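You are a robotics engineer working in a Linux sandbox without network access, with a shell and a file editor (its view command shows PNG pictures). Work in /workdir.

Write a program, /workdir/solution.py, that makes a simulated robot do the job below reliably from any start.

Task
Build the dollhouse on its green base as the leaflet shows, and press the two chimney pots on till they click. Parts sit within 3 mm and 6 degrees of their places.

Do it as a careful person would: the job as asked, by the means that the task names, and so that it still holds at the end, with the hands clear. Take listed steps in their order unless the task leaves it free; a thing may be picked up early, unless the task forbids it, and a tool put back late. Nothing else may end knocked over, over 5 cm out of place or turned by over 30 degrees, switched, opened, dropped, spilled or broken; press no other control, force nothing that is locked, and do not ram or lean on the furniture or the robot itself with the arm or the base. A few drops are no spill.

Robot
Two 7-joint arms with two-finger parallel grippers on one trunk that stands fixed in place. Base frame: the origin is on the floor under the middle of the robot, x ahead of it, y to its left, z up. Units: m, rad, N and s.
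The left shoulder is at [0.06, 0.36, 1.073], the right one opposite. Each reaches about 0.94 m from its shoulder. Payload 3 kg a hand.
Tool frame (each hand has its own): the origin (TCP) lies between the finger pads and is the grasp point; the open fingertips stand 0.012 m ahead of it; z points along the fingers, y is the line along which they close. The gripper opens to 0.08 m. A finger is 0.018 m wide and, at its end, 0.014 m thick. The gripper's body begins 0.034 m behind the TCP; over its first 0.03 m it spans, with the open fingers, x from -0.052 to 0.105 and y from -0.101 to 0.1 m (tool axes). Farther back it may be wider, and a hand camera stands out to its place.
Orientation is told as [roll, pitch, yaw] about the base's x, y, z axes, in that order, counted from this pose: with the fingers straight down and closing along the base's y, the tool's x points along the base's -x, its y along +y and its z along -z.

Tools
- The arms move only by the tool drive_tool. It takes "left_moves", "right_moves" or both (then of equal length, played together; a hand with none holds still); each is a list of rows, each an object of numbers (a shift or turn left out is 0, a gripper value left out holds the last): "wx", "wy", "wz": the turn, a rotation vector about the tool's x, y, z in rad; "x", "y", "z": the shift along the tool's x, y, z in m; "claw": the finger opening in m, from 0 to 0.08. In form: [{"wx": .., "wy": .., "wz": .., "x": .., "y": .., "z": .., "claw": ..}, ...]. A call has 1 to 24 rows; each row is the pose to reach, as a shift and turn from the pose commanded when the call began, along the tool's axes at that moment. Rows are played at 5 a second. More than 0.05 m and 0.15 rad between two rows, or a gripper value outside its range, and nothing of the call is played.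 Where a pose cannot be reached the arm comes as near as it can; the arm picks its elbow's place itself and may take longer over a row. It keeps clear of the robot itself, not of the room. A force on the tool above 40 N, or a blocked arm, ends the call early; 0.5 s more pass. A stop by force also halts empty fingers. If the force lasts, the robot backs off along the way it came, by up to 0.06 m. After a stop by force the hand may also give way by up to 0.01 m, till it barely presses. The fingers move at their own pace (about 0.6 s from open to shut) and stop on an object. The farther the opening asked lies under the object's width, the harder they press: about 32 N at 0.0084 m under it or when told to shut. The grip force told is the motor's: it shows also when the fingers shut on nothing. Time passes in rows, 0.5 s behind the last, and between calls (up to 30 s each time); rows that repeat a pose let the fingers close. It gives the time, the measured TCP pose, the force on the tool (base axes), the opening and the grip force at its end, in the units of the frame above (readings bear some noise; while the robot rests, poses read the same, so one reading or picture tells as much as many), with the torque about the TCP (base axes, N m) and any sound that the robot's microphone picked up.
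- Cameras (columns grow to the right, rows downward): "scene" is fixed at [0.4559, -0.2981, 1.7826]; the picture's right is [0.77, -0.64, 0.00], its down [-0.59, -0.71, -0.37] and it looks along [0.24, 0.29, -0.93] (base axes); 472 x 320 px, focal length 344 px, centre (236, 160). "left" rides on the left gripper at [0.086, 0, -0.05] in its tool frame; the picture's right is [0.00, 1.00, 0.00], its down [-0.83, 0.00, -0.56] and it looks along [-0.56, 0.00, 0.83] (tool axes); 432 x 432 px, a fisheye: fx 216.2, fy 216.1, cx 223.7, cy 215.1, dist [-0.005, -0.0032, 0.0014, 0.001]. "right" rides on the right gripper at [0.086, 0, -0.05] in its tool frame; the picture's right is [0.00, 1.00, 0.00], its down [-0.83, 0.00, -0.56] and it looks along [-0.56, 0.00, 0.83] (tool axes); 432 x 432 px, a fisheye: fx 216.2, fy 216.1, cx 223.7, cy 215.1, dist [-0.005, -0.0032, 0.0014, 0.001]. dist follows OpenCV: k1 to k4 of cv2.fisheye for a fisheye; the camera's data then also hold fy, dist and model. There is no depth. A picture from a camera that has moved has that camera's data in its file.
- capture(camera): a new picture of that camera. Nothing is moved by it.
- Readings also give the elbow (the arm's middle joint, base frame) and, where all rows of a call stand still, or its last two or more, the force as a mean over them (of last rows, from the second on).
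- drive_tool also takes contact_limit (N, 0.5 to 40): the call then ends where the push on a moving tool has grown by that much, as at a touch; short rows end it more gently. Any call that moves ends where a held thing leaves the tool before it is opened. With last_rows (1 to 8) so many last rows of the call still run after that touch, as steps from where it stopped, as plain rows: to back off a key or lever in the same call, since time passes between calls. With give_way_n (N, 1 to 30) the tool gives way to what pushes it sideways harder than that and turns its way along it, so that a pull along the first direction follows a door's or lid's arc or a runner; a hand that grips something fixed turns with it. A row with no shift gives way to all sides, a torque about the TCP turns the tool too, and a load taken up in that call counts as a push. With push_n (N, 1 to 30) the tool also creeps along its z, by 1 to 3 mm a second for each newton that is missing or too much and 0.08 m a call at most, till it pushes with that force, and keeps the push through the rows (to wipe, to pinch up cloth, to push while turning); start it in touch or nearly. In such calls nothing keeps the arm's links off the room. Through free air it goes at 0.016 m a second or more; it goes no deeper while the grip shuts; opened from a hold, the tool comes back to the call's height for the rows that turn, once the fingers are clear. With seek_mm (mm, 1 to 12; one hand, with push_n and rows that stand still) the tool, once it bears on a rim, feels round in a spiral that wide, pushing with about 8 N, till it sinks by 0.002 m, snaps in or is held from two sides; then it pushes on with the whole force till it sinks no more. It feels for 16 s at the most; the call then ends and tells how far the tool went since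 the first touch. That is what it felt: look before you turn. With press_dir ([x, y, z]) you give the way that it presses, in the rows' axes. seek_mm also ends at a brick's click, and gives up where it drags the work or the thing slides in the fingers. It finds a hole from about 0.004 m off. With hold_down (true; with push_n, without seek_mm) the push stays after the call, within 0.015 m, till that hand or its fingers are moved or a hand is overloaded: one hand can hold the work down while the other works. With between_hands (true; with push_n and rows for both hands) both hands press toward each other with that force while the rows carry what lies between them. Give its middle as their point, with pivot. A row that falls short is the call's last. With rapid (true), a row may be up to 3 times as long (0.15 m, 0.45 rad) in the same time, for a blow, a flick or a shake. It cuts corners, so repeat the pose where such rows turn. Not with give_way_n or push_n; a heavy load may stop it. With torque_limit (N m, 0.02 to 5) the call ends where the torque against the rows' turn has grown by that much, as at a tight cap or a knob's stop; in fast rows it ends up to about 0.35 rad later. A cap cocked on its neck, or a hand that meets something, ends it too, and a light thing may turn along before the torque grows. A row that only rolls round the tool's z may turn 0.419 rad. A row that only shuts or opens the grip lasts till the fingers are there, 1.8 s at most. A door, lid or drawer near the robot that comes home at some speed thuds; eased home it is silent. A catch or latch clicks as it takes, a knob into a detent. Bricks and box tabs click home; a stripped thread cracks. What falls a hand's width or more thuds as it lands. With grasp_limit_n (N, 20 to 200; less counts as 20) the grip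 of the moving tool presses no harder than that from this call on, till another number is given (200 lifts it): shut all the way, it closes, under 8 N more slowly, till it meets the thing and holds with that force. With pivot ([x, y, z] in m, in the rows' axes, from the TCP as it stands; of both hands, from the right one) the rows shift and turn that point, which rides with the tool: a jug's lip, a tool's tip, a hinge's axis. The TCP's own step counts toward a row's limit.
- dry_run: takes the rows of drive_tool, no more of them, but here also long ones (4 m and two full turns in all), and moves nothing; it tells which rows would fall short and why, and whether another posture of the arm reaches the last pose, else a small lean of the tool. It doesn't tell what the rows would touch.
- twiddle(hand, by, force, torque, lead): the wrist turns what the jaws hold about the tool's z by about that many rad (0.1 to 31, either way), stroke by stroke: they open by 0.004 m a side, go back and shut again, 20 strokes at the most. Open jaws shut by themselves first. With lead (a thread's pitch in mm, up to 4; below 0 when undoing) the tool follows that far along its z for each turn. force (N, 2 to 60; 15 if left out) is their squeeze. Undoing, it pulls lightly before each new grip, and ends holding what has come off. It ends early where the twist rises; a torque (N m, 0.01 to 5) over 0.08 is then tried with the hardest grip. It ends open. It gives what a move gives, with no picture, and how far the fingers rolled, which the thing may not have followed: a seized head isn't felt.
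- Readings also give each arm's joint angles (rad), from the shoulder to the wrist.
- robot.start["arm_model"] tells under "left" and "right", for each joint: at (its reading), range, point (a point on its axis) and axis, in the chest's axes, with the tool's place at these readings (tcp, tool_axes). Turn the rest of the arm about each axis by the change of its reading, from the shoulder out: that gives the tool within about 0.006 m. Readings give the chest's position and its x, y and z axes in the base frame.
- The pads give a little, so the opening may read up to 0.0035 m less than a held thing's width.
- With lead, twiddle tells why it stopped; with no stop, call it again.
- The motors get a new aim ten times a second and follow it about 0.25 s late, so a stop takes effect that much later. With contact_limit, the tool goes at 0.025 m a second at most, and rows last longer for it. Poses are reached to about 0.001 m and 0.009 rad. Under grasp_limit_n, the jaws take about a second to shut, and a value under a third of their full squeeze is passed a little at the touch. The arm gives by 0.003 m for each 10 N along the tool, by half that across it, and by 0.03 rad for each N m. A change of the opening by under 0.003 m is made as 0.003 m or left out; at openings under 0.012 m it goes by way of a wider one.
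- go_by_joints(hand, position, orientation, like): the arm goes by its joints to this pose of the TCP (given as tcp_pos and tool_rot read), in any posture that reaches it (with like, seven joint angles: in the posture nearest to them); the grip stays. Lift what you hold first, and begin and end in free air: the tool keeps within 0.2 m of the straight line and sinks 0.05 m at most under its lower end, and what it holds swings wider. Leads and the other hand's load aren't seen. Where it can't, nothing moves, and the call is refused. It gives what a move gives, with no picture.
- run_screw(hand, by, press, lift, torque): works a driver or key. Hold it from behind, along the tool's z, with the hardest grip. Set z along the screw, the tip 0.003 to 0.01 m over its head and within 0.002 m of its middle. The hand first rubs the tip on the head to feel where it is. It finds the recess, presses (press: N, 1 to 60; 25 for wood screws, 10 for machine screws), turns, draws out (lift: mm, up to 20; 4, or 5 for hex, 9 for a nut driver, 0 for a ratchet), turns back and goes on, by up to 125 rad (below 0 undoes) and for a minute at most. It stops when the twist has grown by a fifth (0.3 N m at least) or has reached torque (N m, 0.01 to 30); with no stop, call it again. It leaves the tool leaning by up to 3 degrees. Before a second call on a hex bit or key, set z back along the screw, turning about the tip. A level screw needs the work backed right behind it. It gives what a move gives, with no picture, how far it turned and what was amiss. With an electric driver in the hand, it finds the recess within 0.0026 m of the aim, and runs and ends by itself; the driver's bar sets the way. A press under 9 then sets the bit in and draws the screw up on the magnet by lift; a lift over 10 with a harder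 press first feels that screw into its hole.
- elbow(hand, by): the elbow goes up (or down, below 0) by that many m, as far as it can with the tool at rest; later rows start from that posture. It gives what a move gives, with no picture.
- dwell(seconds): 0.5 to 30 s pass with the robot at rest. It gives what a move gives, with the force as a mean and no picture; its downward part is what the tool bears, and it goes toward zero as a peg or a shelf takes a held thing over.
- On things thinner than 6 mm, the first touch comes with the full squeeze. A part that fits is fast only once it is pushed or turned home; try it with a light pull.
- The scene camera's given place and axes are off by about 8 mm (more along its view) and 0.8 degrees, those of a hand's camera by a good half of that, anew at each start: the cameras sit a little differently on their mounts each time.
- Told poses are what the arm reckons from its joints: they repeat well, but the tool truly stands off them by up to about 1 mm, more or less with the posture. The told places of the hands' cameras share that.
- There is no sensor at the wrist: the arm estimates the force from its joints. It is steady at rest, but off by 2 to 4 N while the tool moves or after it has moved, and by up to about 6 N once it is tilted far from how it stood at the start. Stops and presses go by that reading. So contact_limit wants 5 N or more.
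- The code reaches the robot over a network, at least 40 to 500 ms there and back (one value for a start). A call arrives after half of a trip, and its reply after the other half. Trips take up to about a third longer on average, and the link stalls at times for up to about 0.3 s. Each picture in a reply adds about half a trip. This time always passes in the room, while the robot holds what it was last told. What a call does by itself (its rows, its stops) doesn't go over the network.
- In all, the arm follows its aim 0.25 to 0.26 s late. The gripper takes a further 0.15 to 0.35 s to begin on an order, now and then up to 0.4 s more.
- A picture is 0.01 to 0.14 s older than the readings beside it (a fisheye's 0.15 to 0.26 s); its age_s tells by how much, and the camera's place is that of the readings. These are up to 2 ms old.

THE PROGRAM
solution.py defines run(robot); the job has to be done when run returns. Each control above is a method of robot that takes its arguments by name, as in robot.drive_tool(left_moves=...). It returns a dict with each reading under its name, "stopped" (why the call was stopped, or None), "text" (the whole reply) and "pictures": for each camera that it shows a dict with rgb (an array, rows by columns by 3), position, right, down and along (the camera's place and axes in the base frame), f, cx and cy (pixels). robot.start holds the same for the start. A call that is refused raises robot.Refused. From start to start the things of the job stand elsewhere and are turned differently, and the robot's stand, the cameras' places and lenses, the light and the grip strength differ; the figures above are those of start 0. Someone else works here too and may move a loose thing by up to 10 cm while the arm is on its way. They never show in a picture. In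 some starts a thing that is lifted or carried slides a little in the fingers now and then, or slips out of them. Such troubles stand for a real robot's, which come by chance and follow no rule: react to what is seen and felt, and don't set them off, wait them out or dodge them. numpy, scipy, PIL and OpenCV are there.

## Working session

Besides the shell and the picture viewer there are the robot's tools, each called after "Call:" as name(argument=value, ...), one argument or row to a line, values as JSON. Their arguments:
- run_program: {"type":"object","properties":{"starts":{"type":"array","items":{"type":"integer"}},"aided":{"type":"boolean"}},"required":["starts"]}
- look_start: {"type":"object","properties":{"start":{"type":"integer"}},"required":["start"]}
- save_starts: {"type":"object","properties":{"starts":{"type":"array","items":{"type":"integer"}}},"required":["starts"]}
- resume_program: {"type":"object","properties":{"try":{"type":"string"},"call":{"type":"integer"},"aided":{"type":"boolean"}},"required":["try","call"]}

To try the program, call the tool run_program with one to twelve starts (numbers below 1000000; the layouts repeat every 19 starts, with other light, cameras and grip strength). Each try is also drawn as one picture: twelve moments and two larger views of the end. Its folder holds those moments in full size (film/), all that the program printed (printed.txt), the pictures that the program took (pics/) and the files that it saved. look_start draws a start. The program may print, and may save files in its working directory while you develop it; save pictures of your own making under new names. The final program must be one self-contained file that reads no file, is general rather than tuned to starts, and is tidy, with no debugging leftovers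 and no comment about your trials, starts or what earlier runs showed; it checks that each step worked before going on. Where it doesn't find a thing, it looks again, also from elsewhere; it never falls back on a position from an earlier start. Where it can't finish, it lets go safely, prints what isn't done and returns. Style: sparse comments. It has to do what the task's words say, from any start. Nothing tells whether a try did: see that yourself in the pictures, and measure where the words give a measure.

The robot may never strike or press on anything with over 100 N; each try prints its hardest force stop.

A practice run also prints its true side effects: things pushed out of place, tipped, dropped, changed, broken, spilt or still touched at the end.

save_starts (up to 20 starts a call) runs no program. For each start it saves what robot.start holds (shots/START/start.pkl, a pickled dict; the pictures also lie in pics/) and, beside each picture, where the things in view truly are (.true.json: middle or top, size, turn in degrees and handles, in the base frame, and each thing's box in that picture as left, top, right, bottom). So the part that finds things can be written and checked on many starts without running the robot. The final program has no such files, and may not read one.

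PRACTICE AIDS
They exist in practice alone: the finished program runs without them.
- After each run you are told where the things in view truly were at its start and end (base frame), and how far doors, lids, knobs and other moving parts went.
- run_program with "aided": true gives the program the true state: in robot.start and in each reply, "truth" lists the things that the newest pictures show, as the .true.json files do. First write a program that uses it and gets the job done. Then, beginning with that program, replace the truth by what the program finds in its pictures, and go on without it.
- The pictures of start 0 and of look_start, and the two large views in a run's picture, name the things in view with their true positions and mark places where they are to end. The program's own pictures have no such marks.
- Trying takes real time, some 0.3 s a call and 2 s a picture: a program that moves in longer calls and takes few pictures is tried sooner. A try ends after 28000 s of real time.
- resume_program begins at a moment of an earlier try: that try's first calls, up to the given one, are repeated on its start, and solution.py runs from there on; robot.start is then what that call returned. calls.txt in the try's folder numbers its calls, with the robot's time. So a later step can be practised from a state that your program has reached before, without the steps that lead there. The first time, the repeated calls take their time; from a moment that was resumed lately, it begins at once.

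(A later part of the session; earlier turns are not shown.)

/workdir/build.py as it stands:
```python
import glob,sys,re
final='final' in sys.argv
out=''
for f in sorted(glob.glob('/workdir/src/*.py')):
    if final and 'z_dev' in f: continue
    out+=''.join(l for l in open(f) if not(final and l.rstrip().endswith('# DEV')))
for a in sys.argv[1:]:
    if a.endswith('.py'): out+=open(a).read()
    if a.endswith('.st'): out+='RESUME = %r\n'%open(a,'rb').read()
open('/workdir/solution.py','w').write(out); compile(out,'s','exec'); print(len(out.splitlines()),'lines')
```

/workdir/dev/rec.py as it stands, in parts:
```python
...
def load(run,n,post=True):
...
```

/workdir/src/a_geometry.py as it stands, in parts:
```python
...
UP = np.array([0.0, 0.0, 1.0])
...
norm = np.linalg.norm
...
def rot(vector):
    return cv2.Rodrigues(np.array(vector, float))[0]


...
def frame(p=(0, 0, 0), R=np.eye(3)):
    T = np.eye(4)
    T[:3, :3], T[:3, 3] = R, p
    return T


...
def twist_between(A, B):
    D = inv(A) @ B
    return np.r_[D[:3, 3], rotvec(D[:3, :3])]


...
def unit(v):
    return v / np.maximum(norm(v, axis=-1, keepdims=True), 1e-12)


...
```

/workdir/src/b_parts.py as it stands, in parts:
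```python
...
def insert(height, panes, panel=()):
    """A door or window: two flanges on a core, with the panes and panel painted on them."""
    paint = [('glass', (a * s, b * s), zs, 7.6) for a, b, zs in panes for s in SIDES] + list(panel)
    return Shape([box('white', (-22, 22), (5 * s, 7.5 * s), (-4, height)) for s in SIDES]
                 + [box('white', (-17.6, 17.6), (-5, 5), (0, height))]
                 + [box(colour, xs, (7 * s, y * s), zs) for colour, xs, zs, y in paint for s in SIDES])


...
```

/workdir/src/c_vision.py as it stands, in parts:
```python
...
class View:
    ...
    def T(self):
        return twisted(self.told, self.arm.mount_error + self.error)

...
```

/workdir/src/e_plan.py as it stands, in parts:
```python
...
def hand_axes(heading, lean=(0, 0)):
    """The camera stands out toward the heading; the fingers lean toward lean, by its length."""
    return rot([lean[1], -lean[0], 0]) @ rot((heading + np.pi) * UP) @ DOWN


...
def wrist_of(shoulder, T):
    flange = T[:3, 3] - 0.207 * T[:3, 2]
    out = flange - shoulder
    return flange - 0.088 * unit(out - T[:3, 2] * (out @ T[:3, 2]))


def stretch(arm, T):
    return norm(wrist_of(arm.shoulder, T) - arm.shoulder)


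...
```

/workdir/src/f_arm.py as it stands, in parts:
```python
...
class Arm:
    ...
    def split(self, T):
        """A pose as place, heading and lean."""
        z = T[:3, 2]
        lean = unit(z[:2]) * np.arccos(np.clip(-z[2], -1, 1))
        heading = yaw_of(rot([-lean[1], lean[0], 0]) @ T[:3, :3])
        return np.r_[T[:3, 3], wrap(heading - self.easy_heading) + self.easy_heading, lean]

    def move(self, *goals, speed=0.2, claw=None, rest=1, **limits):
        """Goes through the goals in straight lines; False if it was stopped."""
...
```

```bash
cd /workdir; cat src/g_task.py; cat src/z_dev.py
```

```text
# ---------------------------------------------------------------- building

SURVEY = [((0.60, 0.41), np.pi, 0), ((0.60, 0.25), np.pi, 0), ((0.58, 0.06), np.pi - 0.3, 0), ((0.70, 0.18), np.pi / 2, 0),
          ((0.74, 0.03), -0.3, 0.36), ((0.79, 0.23), 0, 0.4), ((0.80, 0.41), 0, 0.4)]
AROUND = [((0.05, 0), (0, 0.11), (-0.12, 0), (0, -0.11)), ((0.1, -0.16), (-0.1, -0.16), (-0.1, 0.16), (0.1, 0.16))]
SETTLED = (0.006, 0.006, 0.0007, 0.003, 0.003, 0.05)
SEATED = (0.002, 0.002, 0.002, 0.02, 0.02, 0.02)
SLIDES = np.array([1, 0, 1, 0, 1, 0])
NEW_HOLD, KNOWN_HOLD = (0.0015, 0.0005, 0.001, 0.004, 0.012, 0.005), (0.0004, 0.0005, 0.0003, 0.004, 0.002, 0.005)
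SLID_HOLD = (0.006, 0.0005, 0.006, 0.004, 0.2, 0.005)
PROBES = np.array([(0, 0), (0, 0), (1, 0), (-1, 0), (0, 1), (0, -1), (1, 1), (-1, -1), (1, -1), (-1, 1)]) * 1.4 * MM


def mm(x, y, z):
    return frame(np.array([x, y, z]) * MM)


def root_of(body):
    return root_of(body.carrier) if body.carrier else body


def levelled(body):
    return flat(*body.T[:2, 3], body.level, yaw_of(body.T))


def misfit(body, T):
    """How far the body's corners are from where pose T would put them."""
    return norm(apply(body.T, body.shape.corners) - apply(T, body.shape.corners), axis=1).max()


def between_pads(T):
    """What is left of a deviation in the tool's frame once the pads have centred the part."""
    return twisted(np.eye(4), twist_between(np.eye(4), T) * SLIDES)


class Step:
    """One of the parts goes to a seat on the base. It slides in by entry and is let go early by so much (mm)."""

    def __init__(self, arm, parts, seat, entry=8, early=0):
        self.arm, self.parts, self.seat = arm, parts, mm(*seat)
        self.entry, self.early = entry * MM, early * MM

    def free_parts(self):
        return [part for part in self.parts if not part.seated]


class Builder:
    def __init__(self, robot):
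        self.left, self.right = left, right = Arm(robot, 'left'), Arm(robot, 'right')
        self.scene = scene = Scene()
        self.base = scene.base
        near, middle, far = ([window] for window in scene.windows)
        ground = [Step(left, [scene.door_wall], (0, 46, 18)), Step(left, [scene.door], (-48, 46, 28), 64, 17),
                  Step(left, near, (48, 46, 48), 44, 17)]
        upper = [Step(left, [scene.window_wall], (0, 46, 97)), Step(left, far, (-48, 46, 127), 44, 17),
                 Step(left, middle, (48, 46, 127), 44, 17)]
        self.steps = [Step(right, [scene.stairs], (27, -2, 18))]
        for z, back in ((18, ground), (97, upper)):
            self.steps += back + [Step(left, scene.side_walls, (x, -4, z)) for x in (91, -91)]
            self.steps += [Step(left, scene.inner_walls, (0, -4, z)), Step(right, scene.floors, (0, 0, z + 70), 7)]
        self.steps += [Step(right, [scene.roof], (0, -4, 176))] + [Step(right, scene.pots, (x, -4, 233.3), 10) for x in (-68, 68)]

    def build(self):
        if resume(self): self.survey = lambda: None  # DEV
        self.survey()
        while self.steps:
            checkpoint(self)  # DEV
            step = self.steps[0]
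            self.park(self.left if step.arm is self.right else self.right)
            if step.parts[0].shape is DOOR_WALL and self.will_bar(self.scene.windows[0]):
                self.set_aside(self.scene.windows[0], 18)
            if step.early and self.choose(step)[1] is None:
                self.set_aside(step.parts[0], 18 if step.seat[2, 3] < 0.097 else 97)
            self.place(step, *self.pick(step))
            self.steps.pop(0)
        self.park(self.right)

    def will_bar(self, window):
        """Whether the door wall, once it stands, will keep the hand from a window in the rack."""
        house = [Body('', step.parts[0].shape, self.base.T @ step.seat) for step in self.steps[:2]]
        return min(gap(apply(window.T @ grasp.pose, PALM), house) for grasp in grasps_for(WINDOW)[4:9]) < 6 * MM

    def set_aside(self, part, level):
        """Stands a door or window in the empty room, where the hand can take it at any lean."""
        step = Step(self.left, [part], (-48, -20, level + 4), 0)
        self.place(step, *self.pick(step))

    # ---- getting about

    def clear_height(self, arm, *poses):
        """The TCP's height at which hand and load pass over all that is near the way."""
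        way = np.linspace(poses[0][:2, 3], poses[-1][:2, 3], 15)
        top, below = TABLE + 0.09, 0.016
        for body in self.scene.world:
            corners = apply(body.T, body.shape.corners)
            if body is arm.load:
                below = max(below, *(T[2, 3] - apply(T @ inv(arm.T), corners)[:, 2].min() for T in poses))
            elif norm(way - corners[:, :2].mean(0), axis=1).min() < body.shape.radius + 0.14:
                top = max(top, corners[:, 2].max())
        return top + below + (0.035 if arm.load else 0.018)

    def travel(self, arm, goal, claw=None):
        height = self.clear_height(arm, arm.T, goal)
        up, over = (shifted(T, max(height - T[2, 3], 0) * UP) for T in (arm.T, goal))
        if not arm.move(up, up, over, over, goal, claw=claw, rest=2):
            raise Trouble(f'the {arm.side} hand met something on its way')

    def park(self, arm):
        goal = frame((0.48, 0.40 * arm.sign, 1.0), hand_axes(0.6 * arm.sign))
        if norm(arm.T[:3, 3] - goal[:3, 3]) > 0.02:
            self.travel(arm, goal)

    # ---- looking

    def survey(self):
        views = []
        for arm in (self.left, self.right):
            for (x, y), heading, lean in SURVEY:
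                heading *= arm.sign
                self.travel(arm, arm.viewpoint((x, y * arm.sign, 1.03), heading,
                                               lean * np.array([np.cos(heading), np.sin(heading)])), 0.08)
                views.append(arm.look())
                record('survey', views[-1], self)  # DEV
            balance(arm, views[-len(SURVEY):])
            if arm is self.left:
                self.park(arm)
        missing = self.scene.read_survey(views)
        if missing:
            raise Trouble('not found: ' + ', '.join(missing))

    def observe(self, arm, body, hold=KNOWN_HOLD):
        """Fits a thing on the table, and the hand's load, to a new picture; False if it has moved."""
        view, before, world = arm.look(), body.T, self.scene.world
        record('pre ' + body.name, view, self)  # DEV
        edges = fit([view], [Free(body, SETTLED, levelled(body))], world, (5, 2.5, 1.3), self.scene.marks(body))
        there = support(edges)[0] > 0.42 and misfit(body, before) < 6 * MM
        txt = ['see', body.name, '%.2f/%d' % support(edges), fmt(twist_between(before, body.T))]  # DEV
        if not there:
            body.T = before
        if arm.load:
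            txt += self.fit_load(arm, view, hold)
        record('post', view, self)  # DEV
        note(*txt)  # DEV
        return there

    def fit_load(self, arm, view, spread):
        """Follows the load in the fingers, also where it has slid down or swung."""
        hold, world = arm.hold, self.scene.world
        known = arm.T @ between_pads(hold.local)
        share, _ = support(fit([view], [Free(hold, spread, known)], world, (5, 2.5, 1.3), [arm.load]))
        txt = ['held %.2f/%d' % (share, _), fmt(twist_between(np.eye(4), arm.hold.local))]  # DEV
        if share < (0.66 if spread is NEW_HOLD else 0.5):
            steady = hold.T
            seeds = [shifted(known, -down * UP) @ frame(R=rot((0, swing, 0)))
                     for down in np.arange(0, 0.026, 0.006) for swing in (0, -0.25, 0.25, -0.5, 0.5)]
            if best_fit([view], Free(hold, SLID_HOLD), seeds, world, (8, 4, 2, 1.3), [arm.load]) < share + 0.11:
                hold.T = steady
            else: txt += ['SLID %.2f/%d' % support(fit([view], [Free(hold, SLID_HOLD)], world, (1.3,), [arm.load])), fmt(twist_between(np.eye(4), arm.hold.local))]  # DEV
        return txt  # DEV

    def look_around(self, arm, spot, offsets):
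        """Pictures of a spot on the table from above, set off along and across the arm."""
        out = unit(spot - arm.shoulder[:2])
        views = []
        for along, across in offsets:
            eye = spot + along * out + across * out[::-1] * [-1, 1]
            goal = arm.viewpoint((*eye, 0.98), np.arctan2(out[1], out[0]), (0.55 - 1.5 * min(along, 0)) * out)
            goal = shifted(goal, max(self.clear_height(arm, goal) - goal[2, 3], 0) * UP)
            while stretch(arm, goal) > 0.69:
                goal = shifted(goal, np.r_[-0.01 * out, 0])
            self.travel(arm, goal)
            views.append(arm.look())
            record('around', views[-1], self)  # DEV
        return views

    def search(self, arm, body):
        """Looks for a thing that has been moved."""
        x, y = spot = body.T[:2, 3]
        views = []
        for offsets in AROUND:
            views += self.look_around(arm, spot, offsets)
            if self.scene.find(body, views, ((x - 0.22, x + 0.22), (y - 0.22, y + 0.22))):
                note('  found', body.name, 'moved by', np.round((body.T[:2, 3] - [x, y]) / MM))  # DEV
                return
        raise Trouble(f'the {body.name} is not to be found')

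    # ---- picking

    def choose(self, step):
        """The part to take next, a grasp, and the hand's pose on the part."""
        parts, goal = step.free_parts(), shifted(self.base.T @ step.seat, step.early * UP)
        plans = [(*plan_grasp(step.arm, part, goal, self.scene.world), part) for part in parts]
        bias = [3 * k if part.shape is not FLOOR else 100 * part.T[0, 3] for k, part in enumerate(parts)]
        cost, grasp, pose, room, part = plans[np.argmin([plan[0] + b for plan, b in zip(plans, bias)])]
        if grasp: note('==', part.name, 'lean %.0f room %.1f' % (np.degrees(np.arccos(-pose[2, 2])), room / MM))  # DEV
        return part, grasp, grasp and inv(part.T) @ pose

    def pick(self, step):
        arm = step.arm
        for _ in range(6):
            part, grasp, hold = self.choose(step)
            if not grasp:
                raise Trouble(f'no grasp on the {part.name} is in reach')
            root, pose = root_of(part), part.T @ hold
            self.travel(arm, shifted(pose, np.clip(self.clear_height(arm, pose) - pose[2, 3], 0.05, 0.11) * UP), grasp.opening)
            if not self.observe(arm, root):
                self.search(arm, root)
                continue
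            pose = part.T @ hold
            arm.move(shifted(pose, (arm.T[2, 3] - pose[2, 3] - 0.01) * UP), rest=0)
            if arm.move(pose, speed=0.025, contact_limit=8) and self.observe(arm, root):
                if self.grip(arm, part, grasp, hold):
                    return part, grasp
            arm.set_fingers(grasp.opening)
            arm.rise(0.06, speed=0.05)
        raise Trouble(f'the {part.name} could not be picked up')

    def grip(self, arm, part, grasp, hold):
        arm.set_fingers(0)
        note('  grip %.1f' % (arm.width / MM), fmt(twist_between(arm.T, part.T @ hold)))  # DEV
        if not -3.5 * MM < arm.width - grasp.width < 2 * MM:
            return False
        arm.hold.local = between_pads(inv(arm.T) @ part.T @ hold)
        part.carrier, part.local = arm.hold, inv(grasp.pose)
        arm.load, arm.grip_width = part, arm.width
        DEV['picked'] = arm.T[:3, 3].round(3)  # DEV
        if not arm.rise(0.025, speed=0.03, rest=0):
            raise Trouble(f'the {part.name} is stuck')
        return True

    # ---- placing

    def hand_pose(self, arm, seat, offset=(0, 0, 0)):
        """The hand's pose that puts its load at the seat, with an offset in the house's axes."""
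        return self.base.T @ frame(offset) @ seat @ inv(arm.hold.local @ arm.load.local)

    def offsets(self, part, seat):
        """Where the part's lower corners are, counted from their seated places in the house's axes."""
        low, high = part.shape.low, part.shape.high
        corners = [(x, y, low[2]) for x in (low[0], high[0]) for y in (low[1], high[1])]
        return apply(inv(self.base.T) @ part.T, corners) - apply(seat, corners)

    def place(self, step, part, grasp):
        arm, seat, entry, shape = step.arm, step.seat, step.entry, part.shape
        if shape is POT:
            seat = inv(self.base.T) @ facing(arm, self.base.T @ seat)
        aside = np.array([0, -3 * MM * (shape in (SIDE_WALL, INNER_WALL)), 0])
        goal = self.hand_pose(arm, seat)
        above = max(self.clear_height(arm, goal) - goal[2, 3], entry + 0.025)
        vantage = above * UP
        if shape in (FLOOR, ROOF):
            vantage = 0.07 * (UP - np.r_[unit(grasp.pose[:2, 0]), 0])
        for _ in range(3):
            self.travel(arm, self.hand_pose(arm, seat, vantage))
            if self.observe(arm, self.base, NEW_HOLD):
                break
            self.search(arm, self.base)
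        arm.move(self.hand_pose(arm, seat, aside + (above - 0.008) * UP), speed=0.1)
        if not arm.move(self.hand_pose(arm, seat, aside + (entry + 9 * MM) * UP), speed=0.025, contact_limit=8):
            raise Trouble('touch on the way down')
        for probe in PROBES:
            probe = np.r_[probe, 0]
            self.align(arm, seat, probe + (entry + 3 * MM) * UP)
            arm.move(self.hand_pose(arm, seat, probe + (step.early - 1 * MM) * UP), speed=0.01, contact_limit=8)
            height = self.offsets(part, seat)[:, 2].mean()
            note('  height %.1f' % (height / MM), arm.force)  # DEV
            if shape is POT and height < 6 * MM:
                self.press(arm)
                break
            if height < step.early + 2.5 * MM:
                break
            arm.move(self.hand_pose(arm, seat, probe + (entry + 6 * MM) * UP), speed=0.03)
        else:
            raise Trouble(f'the {part.name} does not go in')
        if shape is STAIRS:
            self.slide_base(arm, seat)
        arm.load = None
        arm.set_fingers(grasp.opening)
        part.carrier, part.local = self.base, seat
        arm.rise(0.05, speed=0.05, rest=2)
        self.observe(arm, self.base)
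        view = arm.look()
        edges = fit([view], [Free(part, SEATED)], self.scene.world)
        note('  check %.2f/%d' % support(edges), fmt(twist_between(seat, part.local)))  # DEV
        part.seated = entry > 0
        if part.seated:
            part.local = seat
        else:
            part.local = flat(*part.local[:2, 3], seat[2, 3], yaw_of(part.local))

    def press(self, arm):
        """Pushes straight down, harder step by step, and eases off again; True at a click."""
        depth, clicked = 0, False
        while not clicked and arm.force[2] < 32 and depth < 0.03:
            arm.rise(-3 * MM, speed=0.01)
            depth, clicked = depth + 3 * MM, arm.heard_click()
            note('  press', clicked, arm.force)  # DEV
        arm.rise(max(depth - 3 * MM, 0), speed=0.03)
        note('  eased', arm.force)  # DEV
        return clicked

    def align(self, arm, seat, offset):
        for _ in range(4):
            goal = self.hand_pose(arm, seat, offset)
            arm.move(shifted(goal, 6 * MM * UP), goal, speed=0.03, rest=2)
            self.observe(arm, self.base)
            note('  off', fmt(twist_between(self.base.T @ seat, arm.load.T)))  # DEV
            if norm((self.offsets(arm.load, seat) - offset)[:, :2], axis=1).max() < 0.7 * MM:
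                return

    def slide_base(self, arm, seat):
        hold = inv(self.base.T) @ arm.T
        path = plan_site(self.left, self.right, self.base, [b for b in self.scene.world if b is not arm.load])
        ok = arm.move(*[T @ hold for T in path[2:-1:2] + path[-2:]], speed=0.03)
        note('  slide', ok, len(path), fmt(twist_between(self.base.T, path[-1])), arm.force)  # DEV
        self.base.T = arm.T @ inv(hold)


def run(robot):
    builder = Builder(robot)
    if TEST: return TEST(builder)  # DEV
    try:
        builder.build()
    except (Trouble, Dropped) as trouble:
        after_drop(builder, trouble)  # DEV
        print('Not finished:', repr(trouble))
import os, pickle, time
DEV = dict(t=0, calls=0, n=0, log=None, truth=None, cpu=time.process_time())
def fmt(tw): return '[%.1f %.1f %.1f|%.0f %.0f %.0f]' % tuple(np.array(tw) * 1e3)
def note(*a):
    if DEV['log'] is None: DEV['log'] = open('log.txt' if DEV.get('live') else os.devnull, 'w')
    print('%5.0f c%d v%d' % (DEV['t'], DEV['calls'], DEV['n'] - 1), *a, file=DEV['log'], flush=True)
    if not DEV.get('live') and not DEV.get('quiet'): print(*a)
def trace(arm, reply):
    DEV['live'] = True
    if reply is not arm.robot.start: DEV['calls'] += 1
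    DEV['t'] = reply.get('t', DEV['t'])
    if reply.get('pictures'): DEV['pic'] = reply['pictures'].get(arm.side); DEV['truth'] = reply.get('truth')
    if reply.get('stopped'): note('  STOP', str(reply['stopped']).replace('the force on the tool changed by as much as was asked','touch').split('; the commanded')[0][:150], arm.force)
    for line in arm.text.split('\n'):
        if reply is not arm.robot.start and not line.startswith(('t:', 'left', 'right', 'chest', 'stopped', 'camera')) and line.strip() and not reply.get('pictures'): note('  TEXT', line[:160])
def _state(b):
    S = b.scene; al = S.loose + S.riders
    return dict(bodies=[(x.local.copy(), x.carrier.carrier.side if x.carrier in (b.left.hold, b.right.hold) else al.index(x.carrier) if x.carrier else None) for x in al],
                world=[al.index(x) for x in S.world if x in al], seated=[x.seated for x in al], steps=len(b.steps), calls=DEV['calls'],
                arms={a.side: (a.mount_error.copy(), a.tint.copy(), a.T.copy(), a.width, a.hold.local.copy()) for a in (b.left, b.right)})
def _restore(b, st):
    S = b.scene; al = S.loose + S.riders
    for x, (local, c) in zip(al, st['bodies']):
        x.local, x.carrier = local.copy(), None if c is None else getattr(b, c).hold if isinstance(c, str) else al[c]
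    for k, x in enumerate(al): x.seated = st['seated'][k] if 'seated' in st else x.carrier is b.base
    S.world = [al[k] for k in st['world']]; b.steps = b.steps[len(b.steps) - st['steps']:]
    for a in (b.left, b.right): a.mount_error, a.tint = st['arms'][a.side][:2]; a.hold.local = st['arms'][a.side][4]
def record(label, view, b):
    if not DEV.get('live'): return
    os.makedirs('rec', exist_ok=True)
    if label.startswith('post'):
        pickle.dump(_state(b), open('rec/%03d.post' % (DEV['n'] - 1), 'wb')); return
    pickle.dump(dict(label=label, pic=DEV['pic'], side=view.arm.side, state=_state(b), truth=DEV['truth']), open('rec/%03d.pk' % DEV['n'], 'wb')); DEV['n'] += 1
def checkpoint(b):
    pickle.dump(_state(b), open('rec/step%02d.st' % (18 - len(b.steps)), 'wb')); note('#### step', 18 - len(b.steps), 'cpu %.0f' % (time.process_time() - DEV['cpu']))
def resume(b):
    os.makedirs('rec', exist_ok=True)
    if RESUME and b.left.robot.start.get('t', 0) > 1:
        st = pickle.loads(RESUME); _restore(b, st); DEV['calls'] = st['calls']; return True
def after_drop(b, trouble):
    note('END', repr(trouble))
    if not isinstance(trouble, Dropped): return
    arm = b.left if b.left.load else b.right; part = arm.load; arm.load = None
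    note('DROP', part.name, 'hand', arm.T[:3, 3].round(3), 'picked at', DEV.get('picked'))
    b.scene.world.remove(part); x, y = arm.T[:2, 3]
    arm.set_fingers(0.08)
    for dx, dy in ((0, 0), (0, 0.1), (0, -0.1), (-0.1, 0)):
        g = arm.viewpoint((min(x + dx, 0.82), y + dy, 1.03), 0, (0.45, 0))
        b.travel(arm, shifted(g, max(b.clear_height(arm, g) - g[2, 3], 0) * UP)); record('drop', arm.look(), b)
    note('TRUTH', [(t['name'], t['centre'], t.get('size')) for t in DEV['truth'] or [] if part.name.split()[-1][:5] in t['name']][:4])
RESUME = TEST = None
```

```bash
cd /workdir; cat dev/test_drops.py; ls runs | tail -15; ls runs/020_start300 | head -30; head -60 runs/020_start300/log.txt; sed -n 1,5p runs/020_start300/calls.txt | cut -c1-400
```

```text
def TEST(b):
    rng = np.random.default_rng(int(abs(b.left.robot.start['pictures']['left']['f']) * 1e4) % 100000)
    b.survey(); S = b.scene; L, R = b.left, b.right
    pick = lambda *a: a[rng.integers(len(a))]
    jobs = [(R, S.stairs), (R, pick(*S.pots)), (R, pick(S.roof, *S.floors)),
            (L, pick(S.door, *S.windows)), (L, pick(S.side_walls[0], S.side_walls[1], S.inner_walls[0])), (L, S.door_wall)]
    for arm, part in jobs:
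        try:
            b.park(L if arm is R else R)
            step = Step(arm, [part], (0, 0, 0)); step.seat = inv(b.base.T) @ part.T
            b.pick(step); home = shifted(part.T, -0.025 * UP); spot = arm.T[:2, 3]
            h = rng.uniform(0.0, 0.04); arm.load = None; w = arm.width
            up = arm.T[:3, :3].T @ UP
            arm.drive([dict(zip('xyz', (up * z).tolist()), claw=float(c)) for z, c in ((h, 0), (h + 0.03, min(w + 0.005, 0.08)), (h + 0.06, min(w + 0.005, 0.08)), (h + 0.09, min(w + 0.005, 0.08)))])
            part.carrier, part.local = None, home; S.world.remove(part); arm.set_fingers(0.08)
            b.look_around(arm, spot, AROUND[0])
            note('DROP', (S.loose + S.riders).index(part), part.name, 'h %.0f' % (h * 1e3), 'home', apply(home, part.shape.middle).round(3))
        except Trouble as t: note('END', t)
    b.park(L)
019_start203
019_start204
019_start205
019_start206
019_start207
019_start208
019_start209
019_start210
019_start211
020_start300
020_start301
020_start302
020_start303
020_start304
020_start305
calls.txt
film
film.png
log.txt
pics
printed.txt
rec
solution.py
   58 c29 v13 find base [(0.6, 0.53), (0.73, 0.53), (0.6, 0.39), (0.73, 0.39)]
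   58 c29 v13 find floor [(0.77, 0.65), (0.66, 0.57), (0.51, 0.54), (0.4, 0.47)]
   58 c29 v13 find floor [(0.66, 0.57), (0.4, 0.47)]
   58 c29 v13 find base [(0.68, 0.71), (0.84, 0.71), (0.68, 0.51), (0.84, 0.51)]
   58 c29 v13 find floor [(0.86, 0.77), (0.83, 0.72), (0.57, 0.64), (0.51, 0.6)]
   58 c29 v13 find floor [(0.83, 0.72), (0.51, 0.59)]
   58 c29 v13 find roof [(0.81, 0.6), (0.81, 0.6)]
   58 c29 v13 find long rack [(0.77, 0.53)]
   58 c29 v13 find short rack [(0.78, 0.47), (0.78, 0.47), (0.51, 0.32), (0.51, 0.32)]
   58 c29 v13 find stair holder [(0.77, 0.52), (0.48, 0.41), (0.49, 0.39), (0.45, 0.38)]
   58 c29 v13 find chimney pot [(0.81, 0.45), (0.81, 0.43)]
   58 c29 v13 find chimney pot [(0.81, 0.43)]
   58 c29 v13 == staircase lean 20 room 14.0
   92 c31 v14 see stair holder 0.78/51 [0.6 0.1 0.4|-0 -0 -14]
   97 c34 v15 see stair holder 0.83/81 [-0.1 -0.8 -1.0|-1 0 -3]
  100 c35 v15   grip 25.9 [-0.9 0.1 1.1|-0 -1 7]
  118 c46 v19 DROP 9 staircase h 10 home [ 0.864 -0.422  0.763]
  118 c46 v19 == chimney pot lean 10 room 5.5
  122 c48 v20 see chimney pot 0.79/27 [0.3 -0.8 0.1|-0 -0 0]
  128 c51 v21 see chimney pot 0.67/56 [0.2 0.1 -0.1|0 0 1]
  131 c52 v21   grip 15.7 [-0.0 -0.7 -0.0|1 -3 -7]
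  150 c63 v25 DROP 7 chimney pot h 5 home [ 0.794 -0.435  0.732]
  150 c63 v25 == floor lean 0 room 16.5
  152 c65 v26 see floor 0.85/158 [1.6 -0.5 0.3|-1 1 1]
  161 c70 v27 see floor 0.83/193 [-0.4 0.0 0.0|-0 1 -1]
  163 c71 v27   grip 0.0 [-71.4 -166.4 72.9|-294 -331 866]
  167 c73 v27 == floor lean 0 room 16.5
  168 c75 v28 see floor 0.83/186 [-0.3 0.0 -0.1|0 -0 -1]
  172 c79 v29 see floor 0.83/189 [0.3 0.1 0.0|0 0 1]
  174 c80 v29   grip 0.0 [-80.1 -157.4 91.7|-309 -330 827]
  178 c82 v29 == floor lean 0 room 16.5
  179 c84 v30 see floor 0.84/183 [-0.4 -0.2 0.1|-0 0 0]
  183 c88 v31 see floor 0.85/184 [0.3 0.2 -0.0|-0 -0 0]
  186 c89 v31   grip 0.0 [-88.2 -147.9 110.9|-325 -330 795]
  189 c91 v31 == floor lean 0 room 16.5
  190 c93 v32 see floor 0.83/177 [-0.3 0.3 -0.0|0 0 0]
  194 c97 v33 see floor 0.85/179 [-0.2 -0.5 0.2|0 -0 -1]
  197 c98 v33   grip 0.0 [-95.7 -137.7 127.7|-343 -327 764]
  200 c100 v33 == floor lean 0 room 16.5
  202 c102 v34 see floor 0.86/173 [0.3 0.2 0.0|0 0 -2]
  205 c106 v35 see floor 0.85/174 [0.0 0.0 -0.2|-0 0 4]
  208 c107 v35   grip 0.0 [-100.8 -126.8 143.9|-358 -317 731]
  211 c109 v35 == floor lean 0 room 16.5
  213 c111 v36 see floor 0.86/171 [0.0 -0.1 0.2|0 -0 -2]
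  216 c115 v37 see floor 0.84/168 [-0.1 -0.0 -0.0|-0 0 1]
  219 c116 v37   grip 0.0 [-104.9 -117.9 152.2|-370 -314 701]
  222 c118 v37 END the floor could not be picked up
  224 c119 v37 == door lean 9 room 5.7
  228 c121 v38 see long rack 0.70/563 [-0.1 -1.2 -0.5|4 1 0]
  233 c124 v39 see long rack 0.59/579 [-0.0 0.0 0.4|0 0 -1]
  236 c125 v39   grip 43.5 [-0.6 0.6 -0.3|-3 5 4]
  254 c136 v43 DROP 12 door h 11 home [0.804 0.407 0.755]
  256 c137 v43 == side wall lean 15 room 6.0
  259 c139 v44 see short rack 0.78/567 [0.3 0.6 0.5|2 -2 -2]
  264 c142 v45 see short rack 0.74/474 [0.4 -0.5 0.1|1 2 -0]
  266 c143 v45   grip 8.1 [-1.0 0.4 0.1|-2 -3 1]
  287 c154 v49 DROP 16 side wall h 35 home [0.704 0.228 0.768]
  289 c155 v49 == door wall lean 15 room 15.1
  293 c157 v50 see long rack 0.71/669 [0.1 0.2 -0.2|-3 -0 1]
  297 c160 v51 see long rack 0.68/762 [0.2 -0.2 0.4|-3 0 0]
1 2.9 s drive_tool
2 3.1 s capture
3 6.3 s drive_tool
4 6.6 s capture
5 9.9 s drive_tool
```

```bash
cd /workdir; ls dev; cat dev/rec.py dev/drops.py dev/odd.sh dev/brief.sh; nproc; free -g
```

```text
ba.py
brief.sh
col.py
col2.py
core0.py
drops.py
f1.txt
f2.txt
feas.py
feas2.py
kin.py
lab.pk
lab.py
lab2.py
lay.py
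lib.py
m1.py
m2.py
m3.py
m4.py
m5.py
m6.py
m7.py
meas.py
ms.py
o1.txt
o2.txt
odd.sh
rec.py
roofs.pk
sv.py
t1.py
t2.py
t_arm.py
test_drops.py
vis.py
why.py
from lib import *
class FR:
    def __init__(s): s.start={k+'_'+n:v for k in('left','right') for n,v in dict(tcp_pos=[0,0,0],tool_rot=[0,0,0],contact_force=[0,0,0],width=0).items()}
trace=lambda *a:None
import lib; lib.trace=trace
def load(run,n,post=True):
    run=run if '/' in run else '/workdir/runs/'+run
    d=pickle.load(open('%s/rec/%03d.pk'%(run,n),'rb')); st=d['state']; f='%s/rec/%03d.post'%(run,n)
    if post and os.path.exists(f): st=pickle.load(open(f,'rb'))
    b=Builder(FR()); lib._restore(b,st)
    for a in (b.left,b.right):
        a.T,a.width=st['arms'][a.side][2:4]; a.load=next((x for x in b.scene.world if x.carrier is a.hold),None)
    arm=getattr(b,d['side']); v=View(d['pic'],arm,Body('fingers',finger_shape(arm.width),arm.T)); v.name='%d %s'%(n,d['label']); v.truth=d['truth']
    return b,arm,v
def edges_of(b,v,bodies=None):
    E=[e for e in (Edges(v,x,b.scene.world) for x in bodies or b.scene.world if x.shape.solids[0].colour!='brown') if len(e.local)]
    for e in E: e.scan(4)
    return E
if __name__=='__main__':
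    run=sys.argv[1]; ims=[]; s=2; crop=(0,0,432,380); raw=False
    for a in sys.argv[2:]:
        if a[0]=='s': s=int(a[1:])
        elif a[0]=='c': crop=eval(a[1:])
        elif a=='raw': raw=not raw
        else:
            b,arm,v=load(run,int(a)); ims.append(draw(v,[] if raw else edges_of(b,v),s,crop))
    save('/workdir/v/a.png',tile(ims,min(len(ims),max(1,1800//ims[0].shape[1]))))
from rec import *
import re
def cases(run):
    for l in open('/workdir/runs/%s/log.txt'%run):
        m=re.search(r' v(\d+) DROP (\d+) (.*) h (\d+)',l)
        if m: yield int(m[1]),int(m[2]),m[3],int(m[4])
if __name__=='__main__':
    ims=[]
    for run in sys.argv[2:]:
        for k,idx,name,h in cases(run):
            b,arm,v=load(run,k-int(sys.argv[1])); p=(b.scene.loose+b.scene.riders)[idx]; c=v.project(apply(p.T,p.shape.middle)).astype(int); c=np.clip(c,75,357)
            v.name='%s %s'%(run[-3:],name); ims.append(draw(v,[],2,(c[0]-75,c[1]-65,c[0]+75,c[1]+65)))
    save('/workdir/v/a.png',tile(ims,6))
#!/bin/bash
# only the unusual lines of each run
for d in /workdir/runs/$1_start*; do echo "== $(basename $d) steps $(grep -c '####' $d/log.txt)"; grep -E "SLID|STOP|END|DROP|TRUTH|found|TEXT|NOTE" $d/log.txt | grep -v "heard: snap" | sed -E 's/ see [a-z ]+ [0-9.]+\/[0-9]+ \[[^]]*\]//; s/stopped in //' | cut -c1-${2:-170} | head -${3:-12}; done
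#!/bin/bash
# brief log: one line per step
awk '/####/{printf "\n"; next} /find /{next} /==/{printf "%s %s %s%s L%s r%s:", $2,$3,$5,($6=="lean"?"":substr($6,1,1)),$(NF-2),$NF; next}
/ see /{ for(i=4;i<=NF;i++) if($i ~ /^0\.[0-9][0-9]\//){printf " %s%s",($(i-1)=="held"?"h":($(i-1)=="SLID"?"SLID":"")),substr($i,3,2); if($(i-1)=="SLID") printf "%s %s %s %s %s", $(i+1),$(i+2),$(i+3),$(i+4),$(i+5)}; next}
/ off /{printf " o"; next} / grip /{printf " G%s",$5; next} / height /{printf " H%s",$5; next} / check /{ $1=$2=$3=$4=""; sub(/^ +/,""); printf " C%s",$0; next} / press /{printf " p"; next}
{ $1=$2=$3=""; sub(/^ +/,""); printf " <%s>",substr($0,1,110)}' /workdir/runs/$1/log.txt; echo
2
               total        used        free      shared  buff/cache   available
Mem:               3           0           3           0           0           3
Swap:              0           0           0
```

```bash
cd /workdir; cat dev/lib.py | head -40; cat dev/kin.py; python - <<'E'
import sys; sys.path.insert(0,'dev')
from rec import *
for n in range(20,30):
    b,arm,v=load('020_start300',n); print(n,v.name,arm.side,arm.split(arm.T).round(3),round(stretch(arm,arm.T),3))
E
```

```text
import pickle,glob,os,sys,time
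_src=''.join(open(f).read() for f in sorted(glob.glob('/workdir/src/*.py')))
exec(compile(_src,'src','exec'))
np.set_printoptions(precision=2,suppress=True,linewidth=170)
class FA:
    def __init__(s): s.mount_error=np.zeros(6); s.tint=np.zeros(3)
FINGERS=lambda w: Shape([Solid('other',[(x,s*(w/2+y),z) for x in(-11,11) for y,z in((-1,14),(16,14),(27,-25),(27,-36),(-1,-36))]) for s in(-1,1)])
def loadv(f,arm):
    d=pickle.load(open(f,'rb')); v=View(d['pic'],arm); v.name=os.path.basename(f)[:-4]; v.truth=d.get('truth')
    v.hand=Body('hand',FINGERS(d.get('w',0.08)*1e3),v.told@inv(MOUNT)); return v
def save(p,im): cv2.imwrite(p,np.ascontiguousarray(im[:,:,::-1]))
def tile(ims,cols):
    h=max(i.shape[0] for i in ims); w=max(i.shape[1] for i in ims)
    M=np.zeros((h*((len(ims)+cols-1)//cols),w*cols,3),np.uint8)
    for k,i in enumerate(ims): M[k//cols*h:k//cols*h+i.shape[0],k%cols*w:k%cols*w+i.shape[1]]=i
    return M
def draw(v,edges,s=2,crop=None,found=False):
    im=cv2.resize(v.rgb.astype(np.uint8),None,fx=s,fy=s,interpolation=cv2.INTER_CUBIC)
    for e in edges:
        if e.view is not v: continue
        px,gap,b=e.match(0.8)
        for p,g,bb,a in zip(px,gap,b,e.across):
            q=((p+0.5)*s-0.5)*16
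            cv2.circle(im,tuple(int(x) for x in q.round()),12,(0,255,255) if bb>0.5 else (255,0,255),-1,cv2.LINE_AA,4)
    if crop is not None: im=im[max(0,crop[1])*s:crop[3]*s,max(0,crop[0])*s:crop[2]*s]
    im=im.copy(); cv2.putText(im,getattr(v,'name',''),(3,14),0,0.5,(255,255,0)); return im
def around(v,body,pad=12):
    p=v.project(apply(body.T,body.shape.corners)); return [int(x) for x in np.r_[p.min(0)-pad,p.max(0)+pad]]
def ortho(v,o,ex,ey,w,h,res=0.0002,grid=0.01):
    a,b=np.meshgrid((np.arange(int(round(w/res)))+.5)*res,(np.arange(int(round(h/res)))+.5)*res)
    uv=v.project(np.array(o)+a[...,None]*np.array(ex)+b[...,None]*np.array(ey)).astype(np.float32)
    im=cv2.remap(v.rgb.astype(np.uint8),uv,None,cv2.INTER_CUBIC)
    if grid:
        n=int(round(grid/res))
        for dx in (-1,0):
            for dy in (-1,0): im[n+dx::n,n+dy::n]=(0,255,255)
    return im
def from_truth(truth):
    out=[]
    for t in truth:
import numpy as np, pickle
from scipy.spatial.transform import Rotation as Rot
from scipy.optimize import least_squares
R0 = np.diag([-1.0, 1.0, -1.0])
def tool_R(roll=0.0, pitch=0.0, yaw=0.0):
    return Rot.from_euler('xyz', [roll, pitch, yaw]).as_matrix() @ R0
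st=pickle.load(open('/workdir/shots/0/start.pkl','rb'))
CH=np.array([0,0,1.073])
def rod(a,t):
    K=np.array([[0,-a[2],a[1]],[a[2],0,-a[0]],[-a[1],a[0],0]]); return np.eye(3)+np.sin(t)*K+(1-np.cos(t))*K@K
class Kin:
    def __init__(s,side):
        m=st['arm_model'][side]; s.at=np.array(m['at']); s.rng=np.array(m['range']); s.pt=np.array(m['point'])+CH
        s.ax=np.array(m['axis']); s.ax/=np.linalg.norm(s.ax,axis=1)[:,None]; s.tcp=np.array(m['tcp'])+CH; s.R=np.array(m['tool_axes']).T
    def fk(s,q,full=False):
        R=np.eye(3);t=np.zeros(3);P=[];A=[]
        for i in range(7):
            P.append(R@s.pt[i]+t);A.append(R@s.ax[i])
            Q=rod(s.ax[i],q[i]-s.at[i]); t=t+R@(s.pt[i]-Q@s.pt[i]); R=R@Q
        p=R@s.tcp+t
        if full: return p,R@s.R,np.array(P),np.array(A)
        return p,R@s.R
    def ik(s,p,R,q0=None,it=150):
        q=s.at.copy() if q0 is None else np.array(q0,float)
        for k in range(it):
            pp,RR,P,A=s.fk(q,True)
            e=np.r_[p-pp,0.3*Rot.from_matrix(R@RR.T).as_rotvec()]
            if np.linalg.norm(e)<1e-4: break
            J=np.vstack([np.cross(A,pp-P).T,0.3*A.T])
            dq=J.T@np.linalg.solve(J@J.T+1e-4*np.eye(6),e)
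            dq*=min(1,0.2/np.abs(dq).max())
            q=np.clip(q+dq,s.rng[:,0],s.rng[:,1])
        return q,np.linalg.norm(e)
if __name__=='__main__':
    k=Kin('right')
    print(k.fk([0.208, 0.384, 0.044, 1.677, -0.017, 1.082, 0.255]))
    for z in (0.75,0.8,0.85,0.9,0.95,1.0):
        o=[]
        for pit in (0,10,20,30,45,60,75,90):
            a=np.radians(pit)
            wz=z+0.207*np.cos(a)-0.088*np.sin(a)-1.073
            o.append(np.sqrt(0.7193**2-wz**2)+0.088*np.cos(a)+0.207*np.sin(a))
        print(z,np.round(o,3))
20 20 pre chimney pot right [ 0.79 -0.43  0.84  0.    0.18  0.  ] 0.615
21 21 pre chimney pot right [ 0.79 -0.44  0.74 -0.01  0.18 -0.  ] 0.632
22 22 around right [ 0.8  -0.44  0.89 -0.1   0.54 -0.06] 0.561
23 23 around right [ 0.76 -0.32  0.89 -0.1   0.55 -0.06] 0.519
24 24 around right [ 0.64 -0.42  0.89 -0.11  0.73 -0.07] 0.394
25 25 around right [ 0.74 -0.54  0.89 -0.1   0.55 -0.05] 0.52
26 26 pre floor right [ 0.74 -0.53  0.89 -0.16  0.53 -0.06] 0.522
27 27 pre floor right [ 0.72 -0.46  0.82 -0.65  0.4  -0.15] 0.517
28 28 pre floor right [ 0.72 -0.46  0.84 -0.65  0.41 -0.15] 0.511
29 29 pre floor right [ 0.72 -0.46  0.84 -0.69  0.41 -0.15] 0.509
```

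```bash
cd /workdir; cat > dev/test_stuck.py <<'E'
def TEST(b):
    R = b.right; robot = R.robot
    print(robot.start['text'][:900] if 'text' in robot.start else robot.start.keys())
    goal = frame((0.70, -0.28, 0.86), hand_axes(-1.5, (0, 0)))
    rows = [dict(zip(('x', 'y', 'z', 'wx', 'wy', 'wz'), (twist_between(R.T, goal) * k / 16).tolist())) for k in range(1, 17)]
    r = robot.dry_run(right_moves=rows); print('DRY', {k: v for k, v in r.items() if k != 'pictures'})
    R.move(goal); print(R.text); print(R.split(R.T), R.split(goal))
    print(robot.start.get('arm_model', {}).get('right', {}).get('range'))
E
python build.py dev/test_stuck.py; sed -n 62,66p runs/020_start300/calls.txt
```

```text
1255 lines
62 150.0 s drive_tool
63 150.3 s capture
64 152.3 s drive_tool
65 152.6 s capture
66 153.9 s drive_tool
```

Call:
resume_program(
  try="020_start300",
  call=63,
)

```text
start 300: the program ran to its end; ended at 152 s after 2 calls; force stops 0; side effects: none; picture: runs/021_start300/film.png
truly, at the start (base frame, m): house base middle [0.806, -0.026, 0.729], turned -83.0 degrees; staircase middle [0.865, -0.42, 0.764], turned -82.0 degrees; door wall middle [0.862, 0.302, 0.769], turned -92.0 degrees; toy door middle [0.804, 0.407, 0.756], turned -92.0 degrees; toy window middle [0.801, 0.339, 0.746], turned -92.0 degrees; side wall middle [0.623, 0.399, 0.769], turned 25.0 degrees; inner wall middle [0.639, 0.365, 0.769], turned 25.0 degrees; side wall middle [0.655, 0.331, 0.769], turned 25.0 degrees; house floor middle [0.634, -0.029, 0.742], turned -88.0 degrees; window wall middle [0.912, 0.3, 0.769], turned -92.0 degrees; toy window middle [0.798, 0.271, 0.746], turned -92.0 degrees; toy window middle [0.795, 0.203, 0.746], turned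 -92.0 degrees; side wall middle [0.671, 0.296, 0.769], turned 25.0 degrees; inner wall middle [0.687, 0.262, 0.769], turned 25.0 degrees; side wall middle [0.703, 0.227, 0.769], turned 25.0 degrees; house floor middle [0.834, -0.27, 0.742], turned -87.0 degrees
truly, at the end (base frame, m): house base middle [0.806, -0.026, 0.729], turned -83.0 degrees; staircase middle [0.864, -0.421, 0.764], turned -82.0 degrees; door wall middle [0.862, 0.302, 0.769], turned -92.0 degrees; toy door middle [0.804, 0.407, 0.756], turned -92.0 degrees; toy window middle [0.801, 0.339, 0.746], turned -92.0 degrees; side wall middle [0.623, 0.399, 0.769], turned 25.0 degrees; inner wall middle [0.639, 0.365, 0.769], turned 25.0 degrees; side wall middle [0.655, 0.331, 0.769], turned 25.0 degrees; house floor middle [0.634, -0.029, 0.742], turned -88.0 degrees; window wall middle [0.912, 0.3, 0.769], turned -92.0 degrees; toy window middle [0.798, 0.271, 0.746], turned -92.0 degrees; toy window middle [0.795, 0.203, 0.746], turned -92.0 degrees; side wall middle [0.671, 0.296, 0.769], turned 25.0 degrees; inner wall middle [0.687, 0.262, 0.769], turned 25.0 degrees; side wall middle [0.703, 0.227, 0.769], turned 25.0 degrees; house floor middle [0.834, -0.27, 0.742], turned -87.0 degrees
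taken
DRY {'stopped': None, 'text': 'right hand would fall short: row 3, 4, 5, 6, 7, 8, 9, 10, 11, 12, 13, 14, 15, 16 (row 3: joint 5, 6 at its end (1 is at the shoulder); short by 0.016 m and 0.105 rad; another posture of the arm reaches the last pose)', 'right hand would fall short': 'row 3, 4, 5, 6, 7, 8, 9, 10, 11, 12, 13, 14, 15, 16 (row 3: joint 5, 6 at its end (1 is at the shoulder); short by 0.016 m and 0.105 rad; another posture of the arm reaches the last pose)'}
t: 152.0
left_tcp_pos: [0.4796, 0.399, 1.0006]
left_tool_rot: [-0.002, 0.0, -2.541]
left_contact_force: [-0.8, 0.3, -0.2]
left_torque: [0.18, -0.18, 0.05]
left_width: 0.0799
left_gripper_force: 0.1
left_joint angles: [-0.716, -0.344, 0.623, 2.569, 0.257, 0.873, -2.829]
left_elbow: [0.059, 0.295, 1.3928]
right_tcp_pos: [0.7317, -0.5191, 0.8897]
right_tool_rot: [-0.05, 0.515, 2.922]
right_contact_force: [0.1, 1.1, 0.9]
right_torque: [-0.03, 0.12, -0.03]
right_width: 0.0797
right_gripper_force: 0.1
right_joint angles: [-0.216, 0.833, -0.105, 1.25, -2.854, -0.565, -0.265]
right_elbow: [0.34, -0.4308, 1.2251]
right hand out of reach, approached as far as the arm can: row 2 (row 2: joint 5, 6 at its end (1 is at the shoulder); short by 0.02 m and 0.122 rad)
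right joints allow a turn about the tool's z of: [2.443, -3.316]
chest position: [-0.0002, 0.0001, 1.0729]
chest axes: [[1.0, 0.0001, 0.0001], [-0.0001, 1.0, -0.0001], [-0.0001, 0.0001, 1.0]]
[ 0.7317     -0.5191      0.8897     -0.20642278  0.51358664 -0.06106303] [ 0.7  -0.28  0.86 -1.5   0.    0.  ]
[[-2.86234, 2.86234], [-1.72788, 1.72788], [-2.86234, 2.86234], [0.10472, 3.03687], [-2.86234, 2.86234], [-0.57596, 3.12414], [-3.64774, 2.07694]]
```

```bash
cd /workdir; cat > /tmp/b.py <<'E'
import sys; sys.path.insert(0,'dev')
from rec import *
def bend(sh,T):
    out=wrist_of(sh,T)-sh; r=norm(out); side=unit(np.cross(UP,out))
    drop=np.arccos(min((0.0476+r*r)/(0.7856*r),1))+0.21
    f=rot(side*drop)@unit(out); z=T[:3,2]
    return np.arctan2(np.cross(f,z)@side,f@z), np.arcsin(z@side)
res={}
for run in sorted(glob.glob('runs/019_start20[0-6]')):
    for f in sorted(glob.glob(run+'/rec/*.pk')):
        d=pickle.load(open(f,'rb')); T=d['state']['arms'][d['side']][2]; sh=np.array([0.06,0.36 if d['side']=='left' else -0.36,1.073])
        a,b=bend(sh,T); res.setdefault((18-d['state']['steps'],d['label']),[]).append((a,b))
for k,v in res.items():
    v=np.array(v); i=v[:,0].argmin()
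    if v[i,0]<0.4: print(k,v[i].round(2),'min total %.2f'%norm(v,axis=1).min())
E
python /tmp/b.py; python - <<'E'
import json,glob
d=json.load(open(glob.glob('/workdir/shots/0/pics/*scene*.true.json')[0])); print([ (t['name'],t.get('centre'),t.get('size')) for t in (d if isinstance(d,list) else d['things'])][:40])
E
```

```text
(0, 'survey') [ 0.34 -0.03] min total 0.34
(0, 'pre stair holder') [0.06 0.05] min total 0.08
(0, 'pre base') [ 0.24 -0.14] min total 0.28
(1, 'pre long rack') [ 0.12 -0.01] min total 0.12
(2, 'pre long rack') [ 0.13 -0.07] min total 0.15
(3, 'pre base') [-0.13  0.22] min total 0.23
(4, 'pre short rack') [-0.02  0.1 ] min total 0.07
(5, 'pre short rack') [0.05 0.04] min total 0.06
(6, 'pre short rack') [ 0.06 -0.01] min total 0.06
(8, 'pre long rack') [ 0.27 -0.01] min total 0.27
(8, 'pre base') [0.38 0.22] min total 0.44
(9, 'pre long rack') [ 0.08 -0.03] min total 0.09
(10, 'pre long rack') [-0.39  0.02] min total 0.09
(10, 'pre base') [0.34 0.28] min total 0.44
(11, 'pre short rack') [-0.07  0.03] min total 0.03
(12, 'pre short rack') [0.03 0.01] min total 0.03
(13, 'pre short rack') [0.04 0.04] min total 0.05
(15, 'pre roof') [-0.14 -0.12] min total 0.08
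(16, 'pre chimney pot') [-0.    0.02] min total 0.02
(17, 'pre chimney pot') [0.11 0.03] min total 0.12
(3, 'pre long rack') [0.03 0.11] min total 0.12
[('house base', [0.821, -0.037, 0.729], [0.22, 0.13, 0.018]), ('staircase', [0.894, -0.455, 0.764], [0.026, 0.063, 0.077]), ('door wall', [0.845, 0.292, 0.769], [0.19, 0.008, 0.085]), ('toy door', [0.786, 0.396, 0.756], [0.044, 0.015, 0.064]), ('toy window', [0.784, 0.328, 0.746], [0.044, 0.015, 0.044]), ('side wall', [0.638, 0.399, 0.769], [0.09, 0.008, 0.085]), ('inner wall', [0.64, 0.361, 0.769], [0.09, 0.008, 0.085]), ('side wall', [0.643, 0.323, 0.769], [0.09, 0.008, 0.085]), ('house floor', [0.66, -0.05, 0.742], [0.2, 0.108, 0.009]), ('window wall', [0.895, 0.291, 0.769], [0.19, 0.008, 0.085]), ('toy window', [0.781, 0.261, 0.746], [0.044, 0.015, 0.044]), ('toy window', [0.779, 0.193, 0.746], [0.044, 0.015, 0.044]), ('side wall', [0.645, 0.285, 0.769], [0.09, 0.008, 0.085]), ('inner wall', [0.648, 0.247, 0.769], [0.09, 0.008, 0.085]), ('side wall', [0.65, 0.209, 0.769], [0.09, 0.008, 0.085]), ('house floor', [0.817, -0.265, 0.742], [0.2, 0.108, 0.009])]
```

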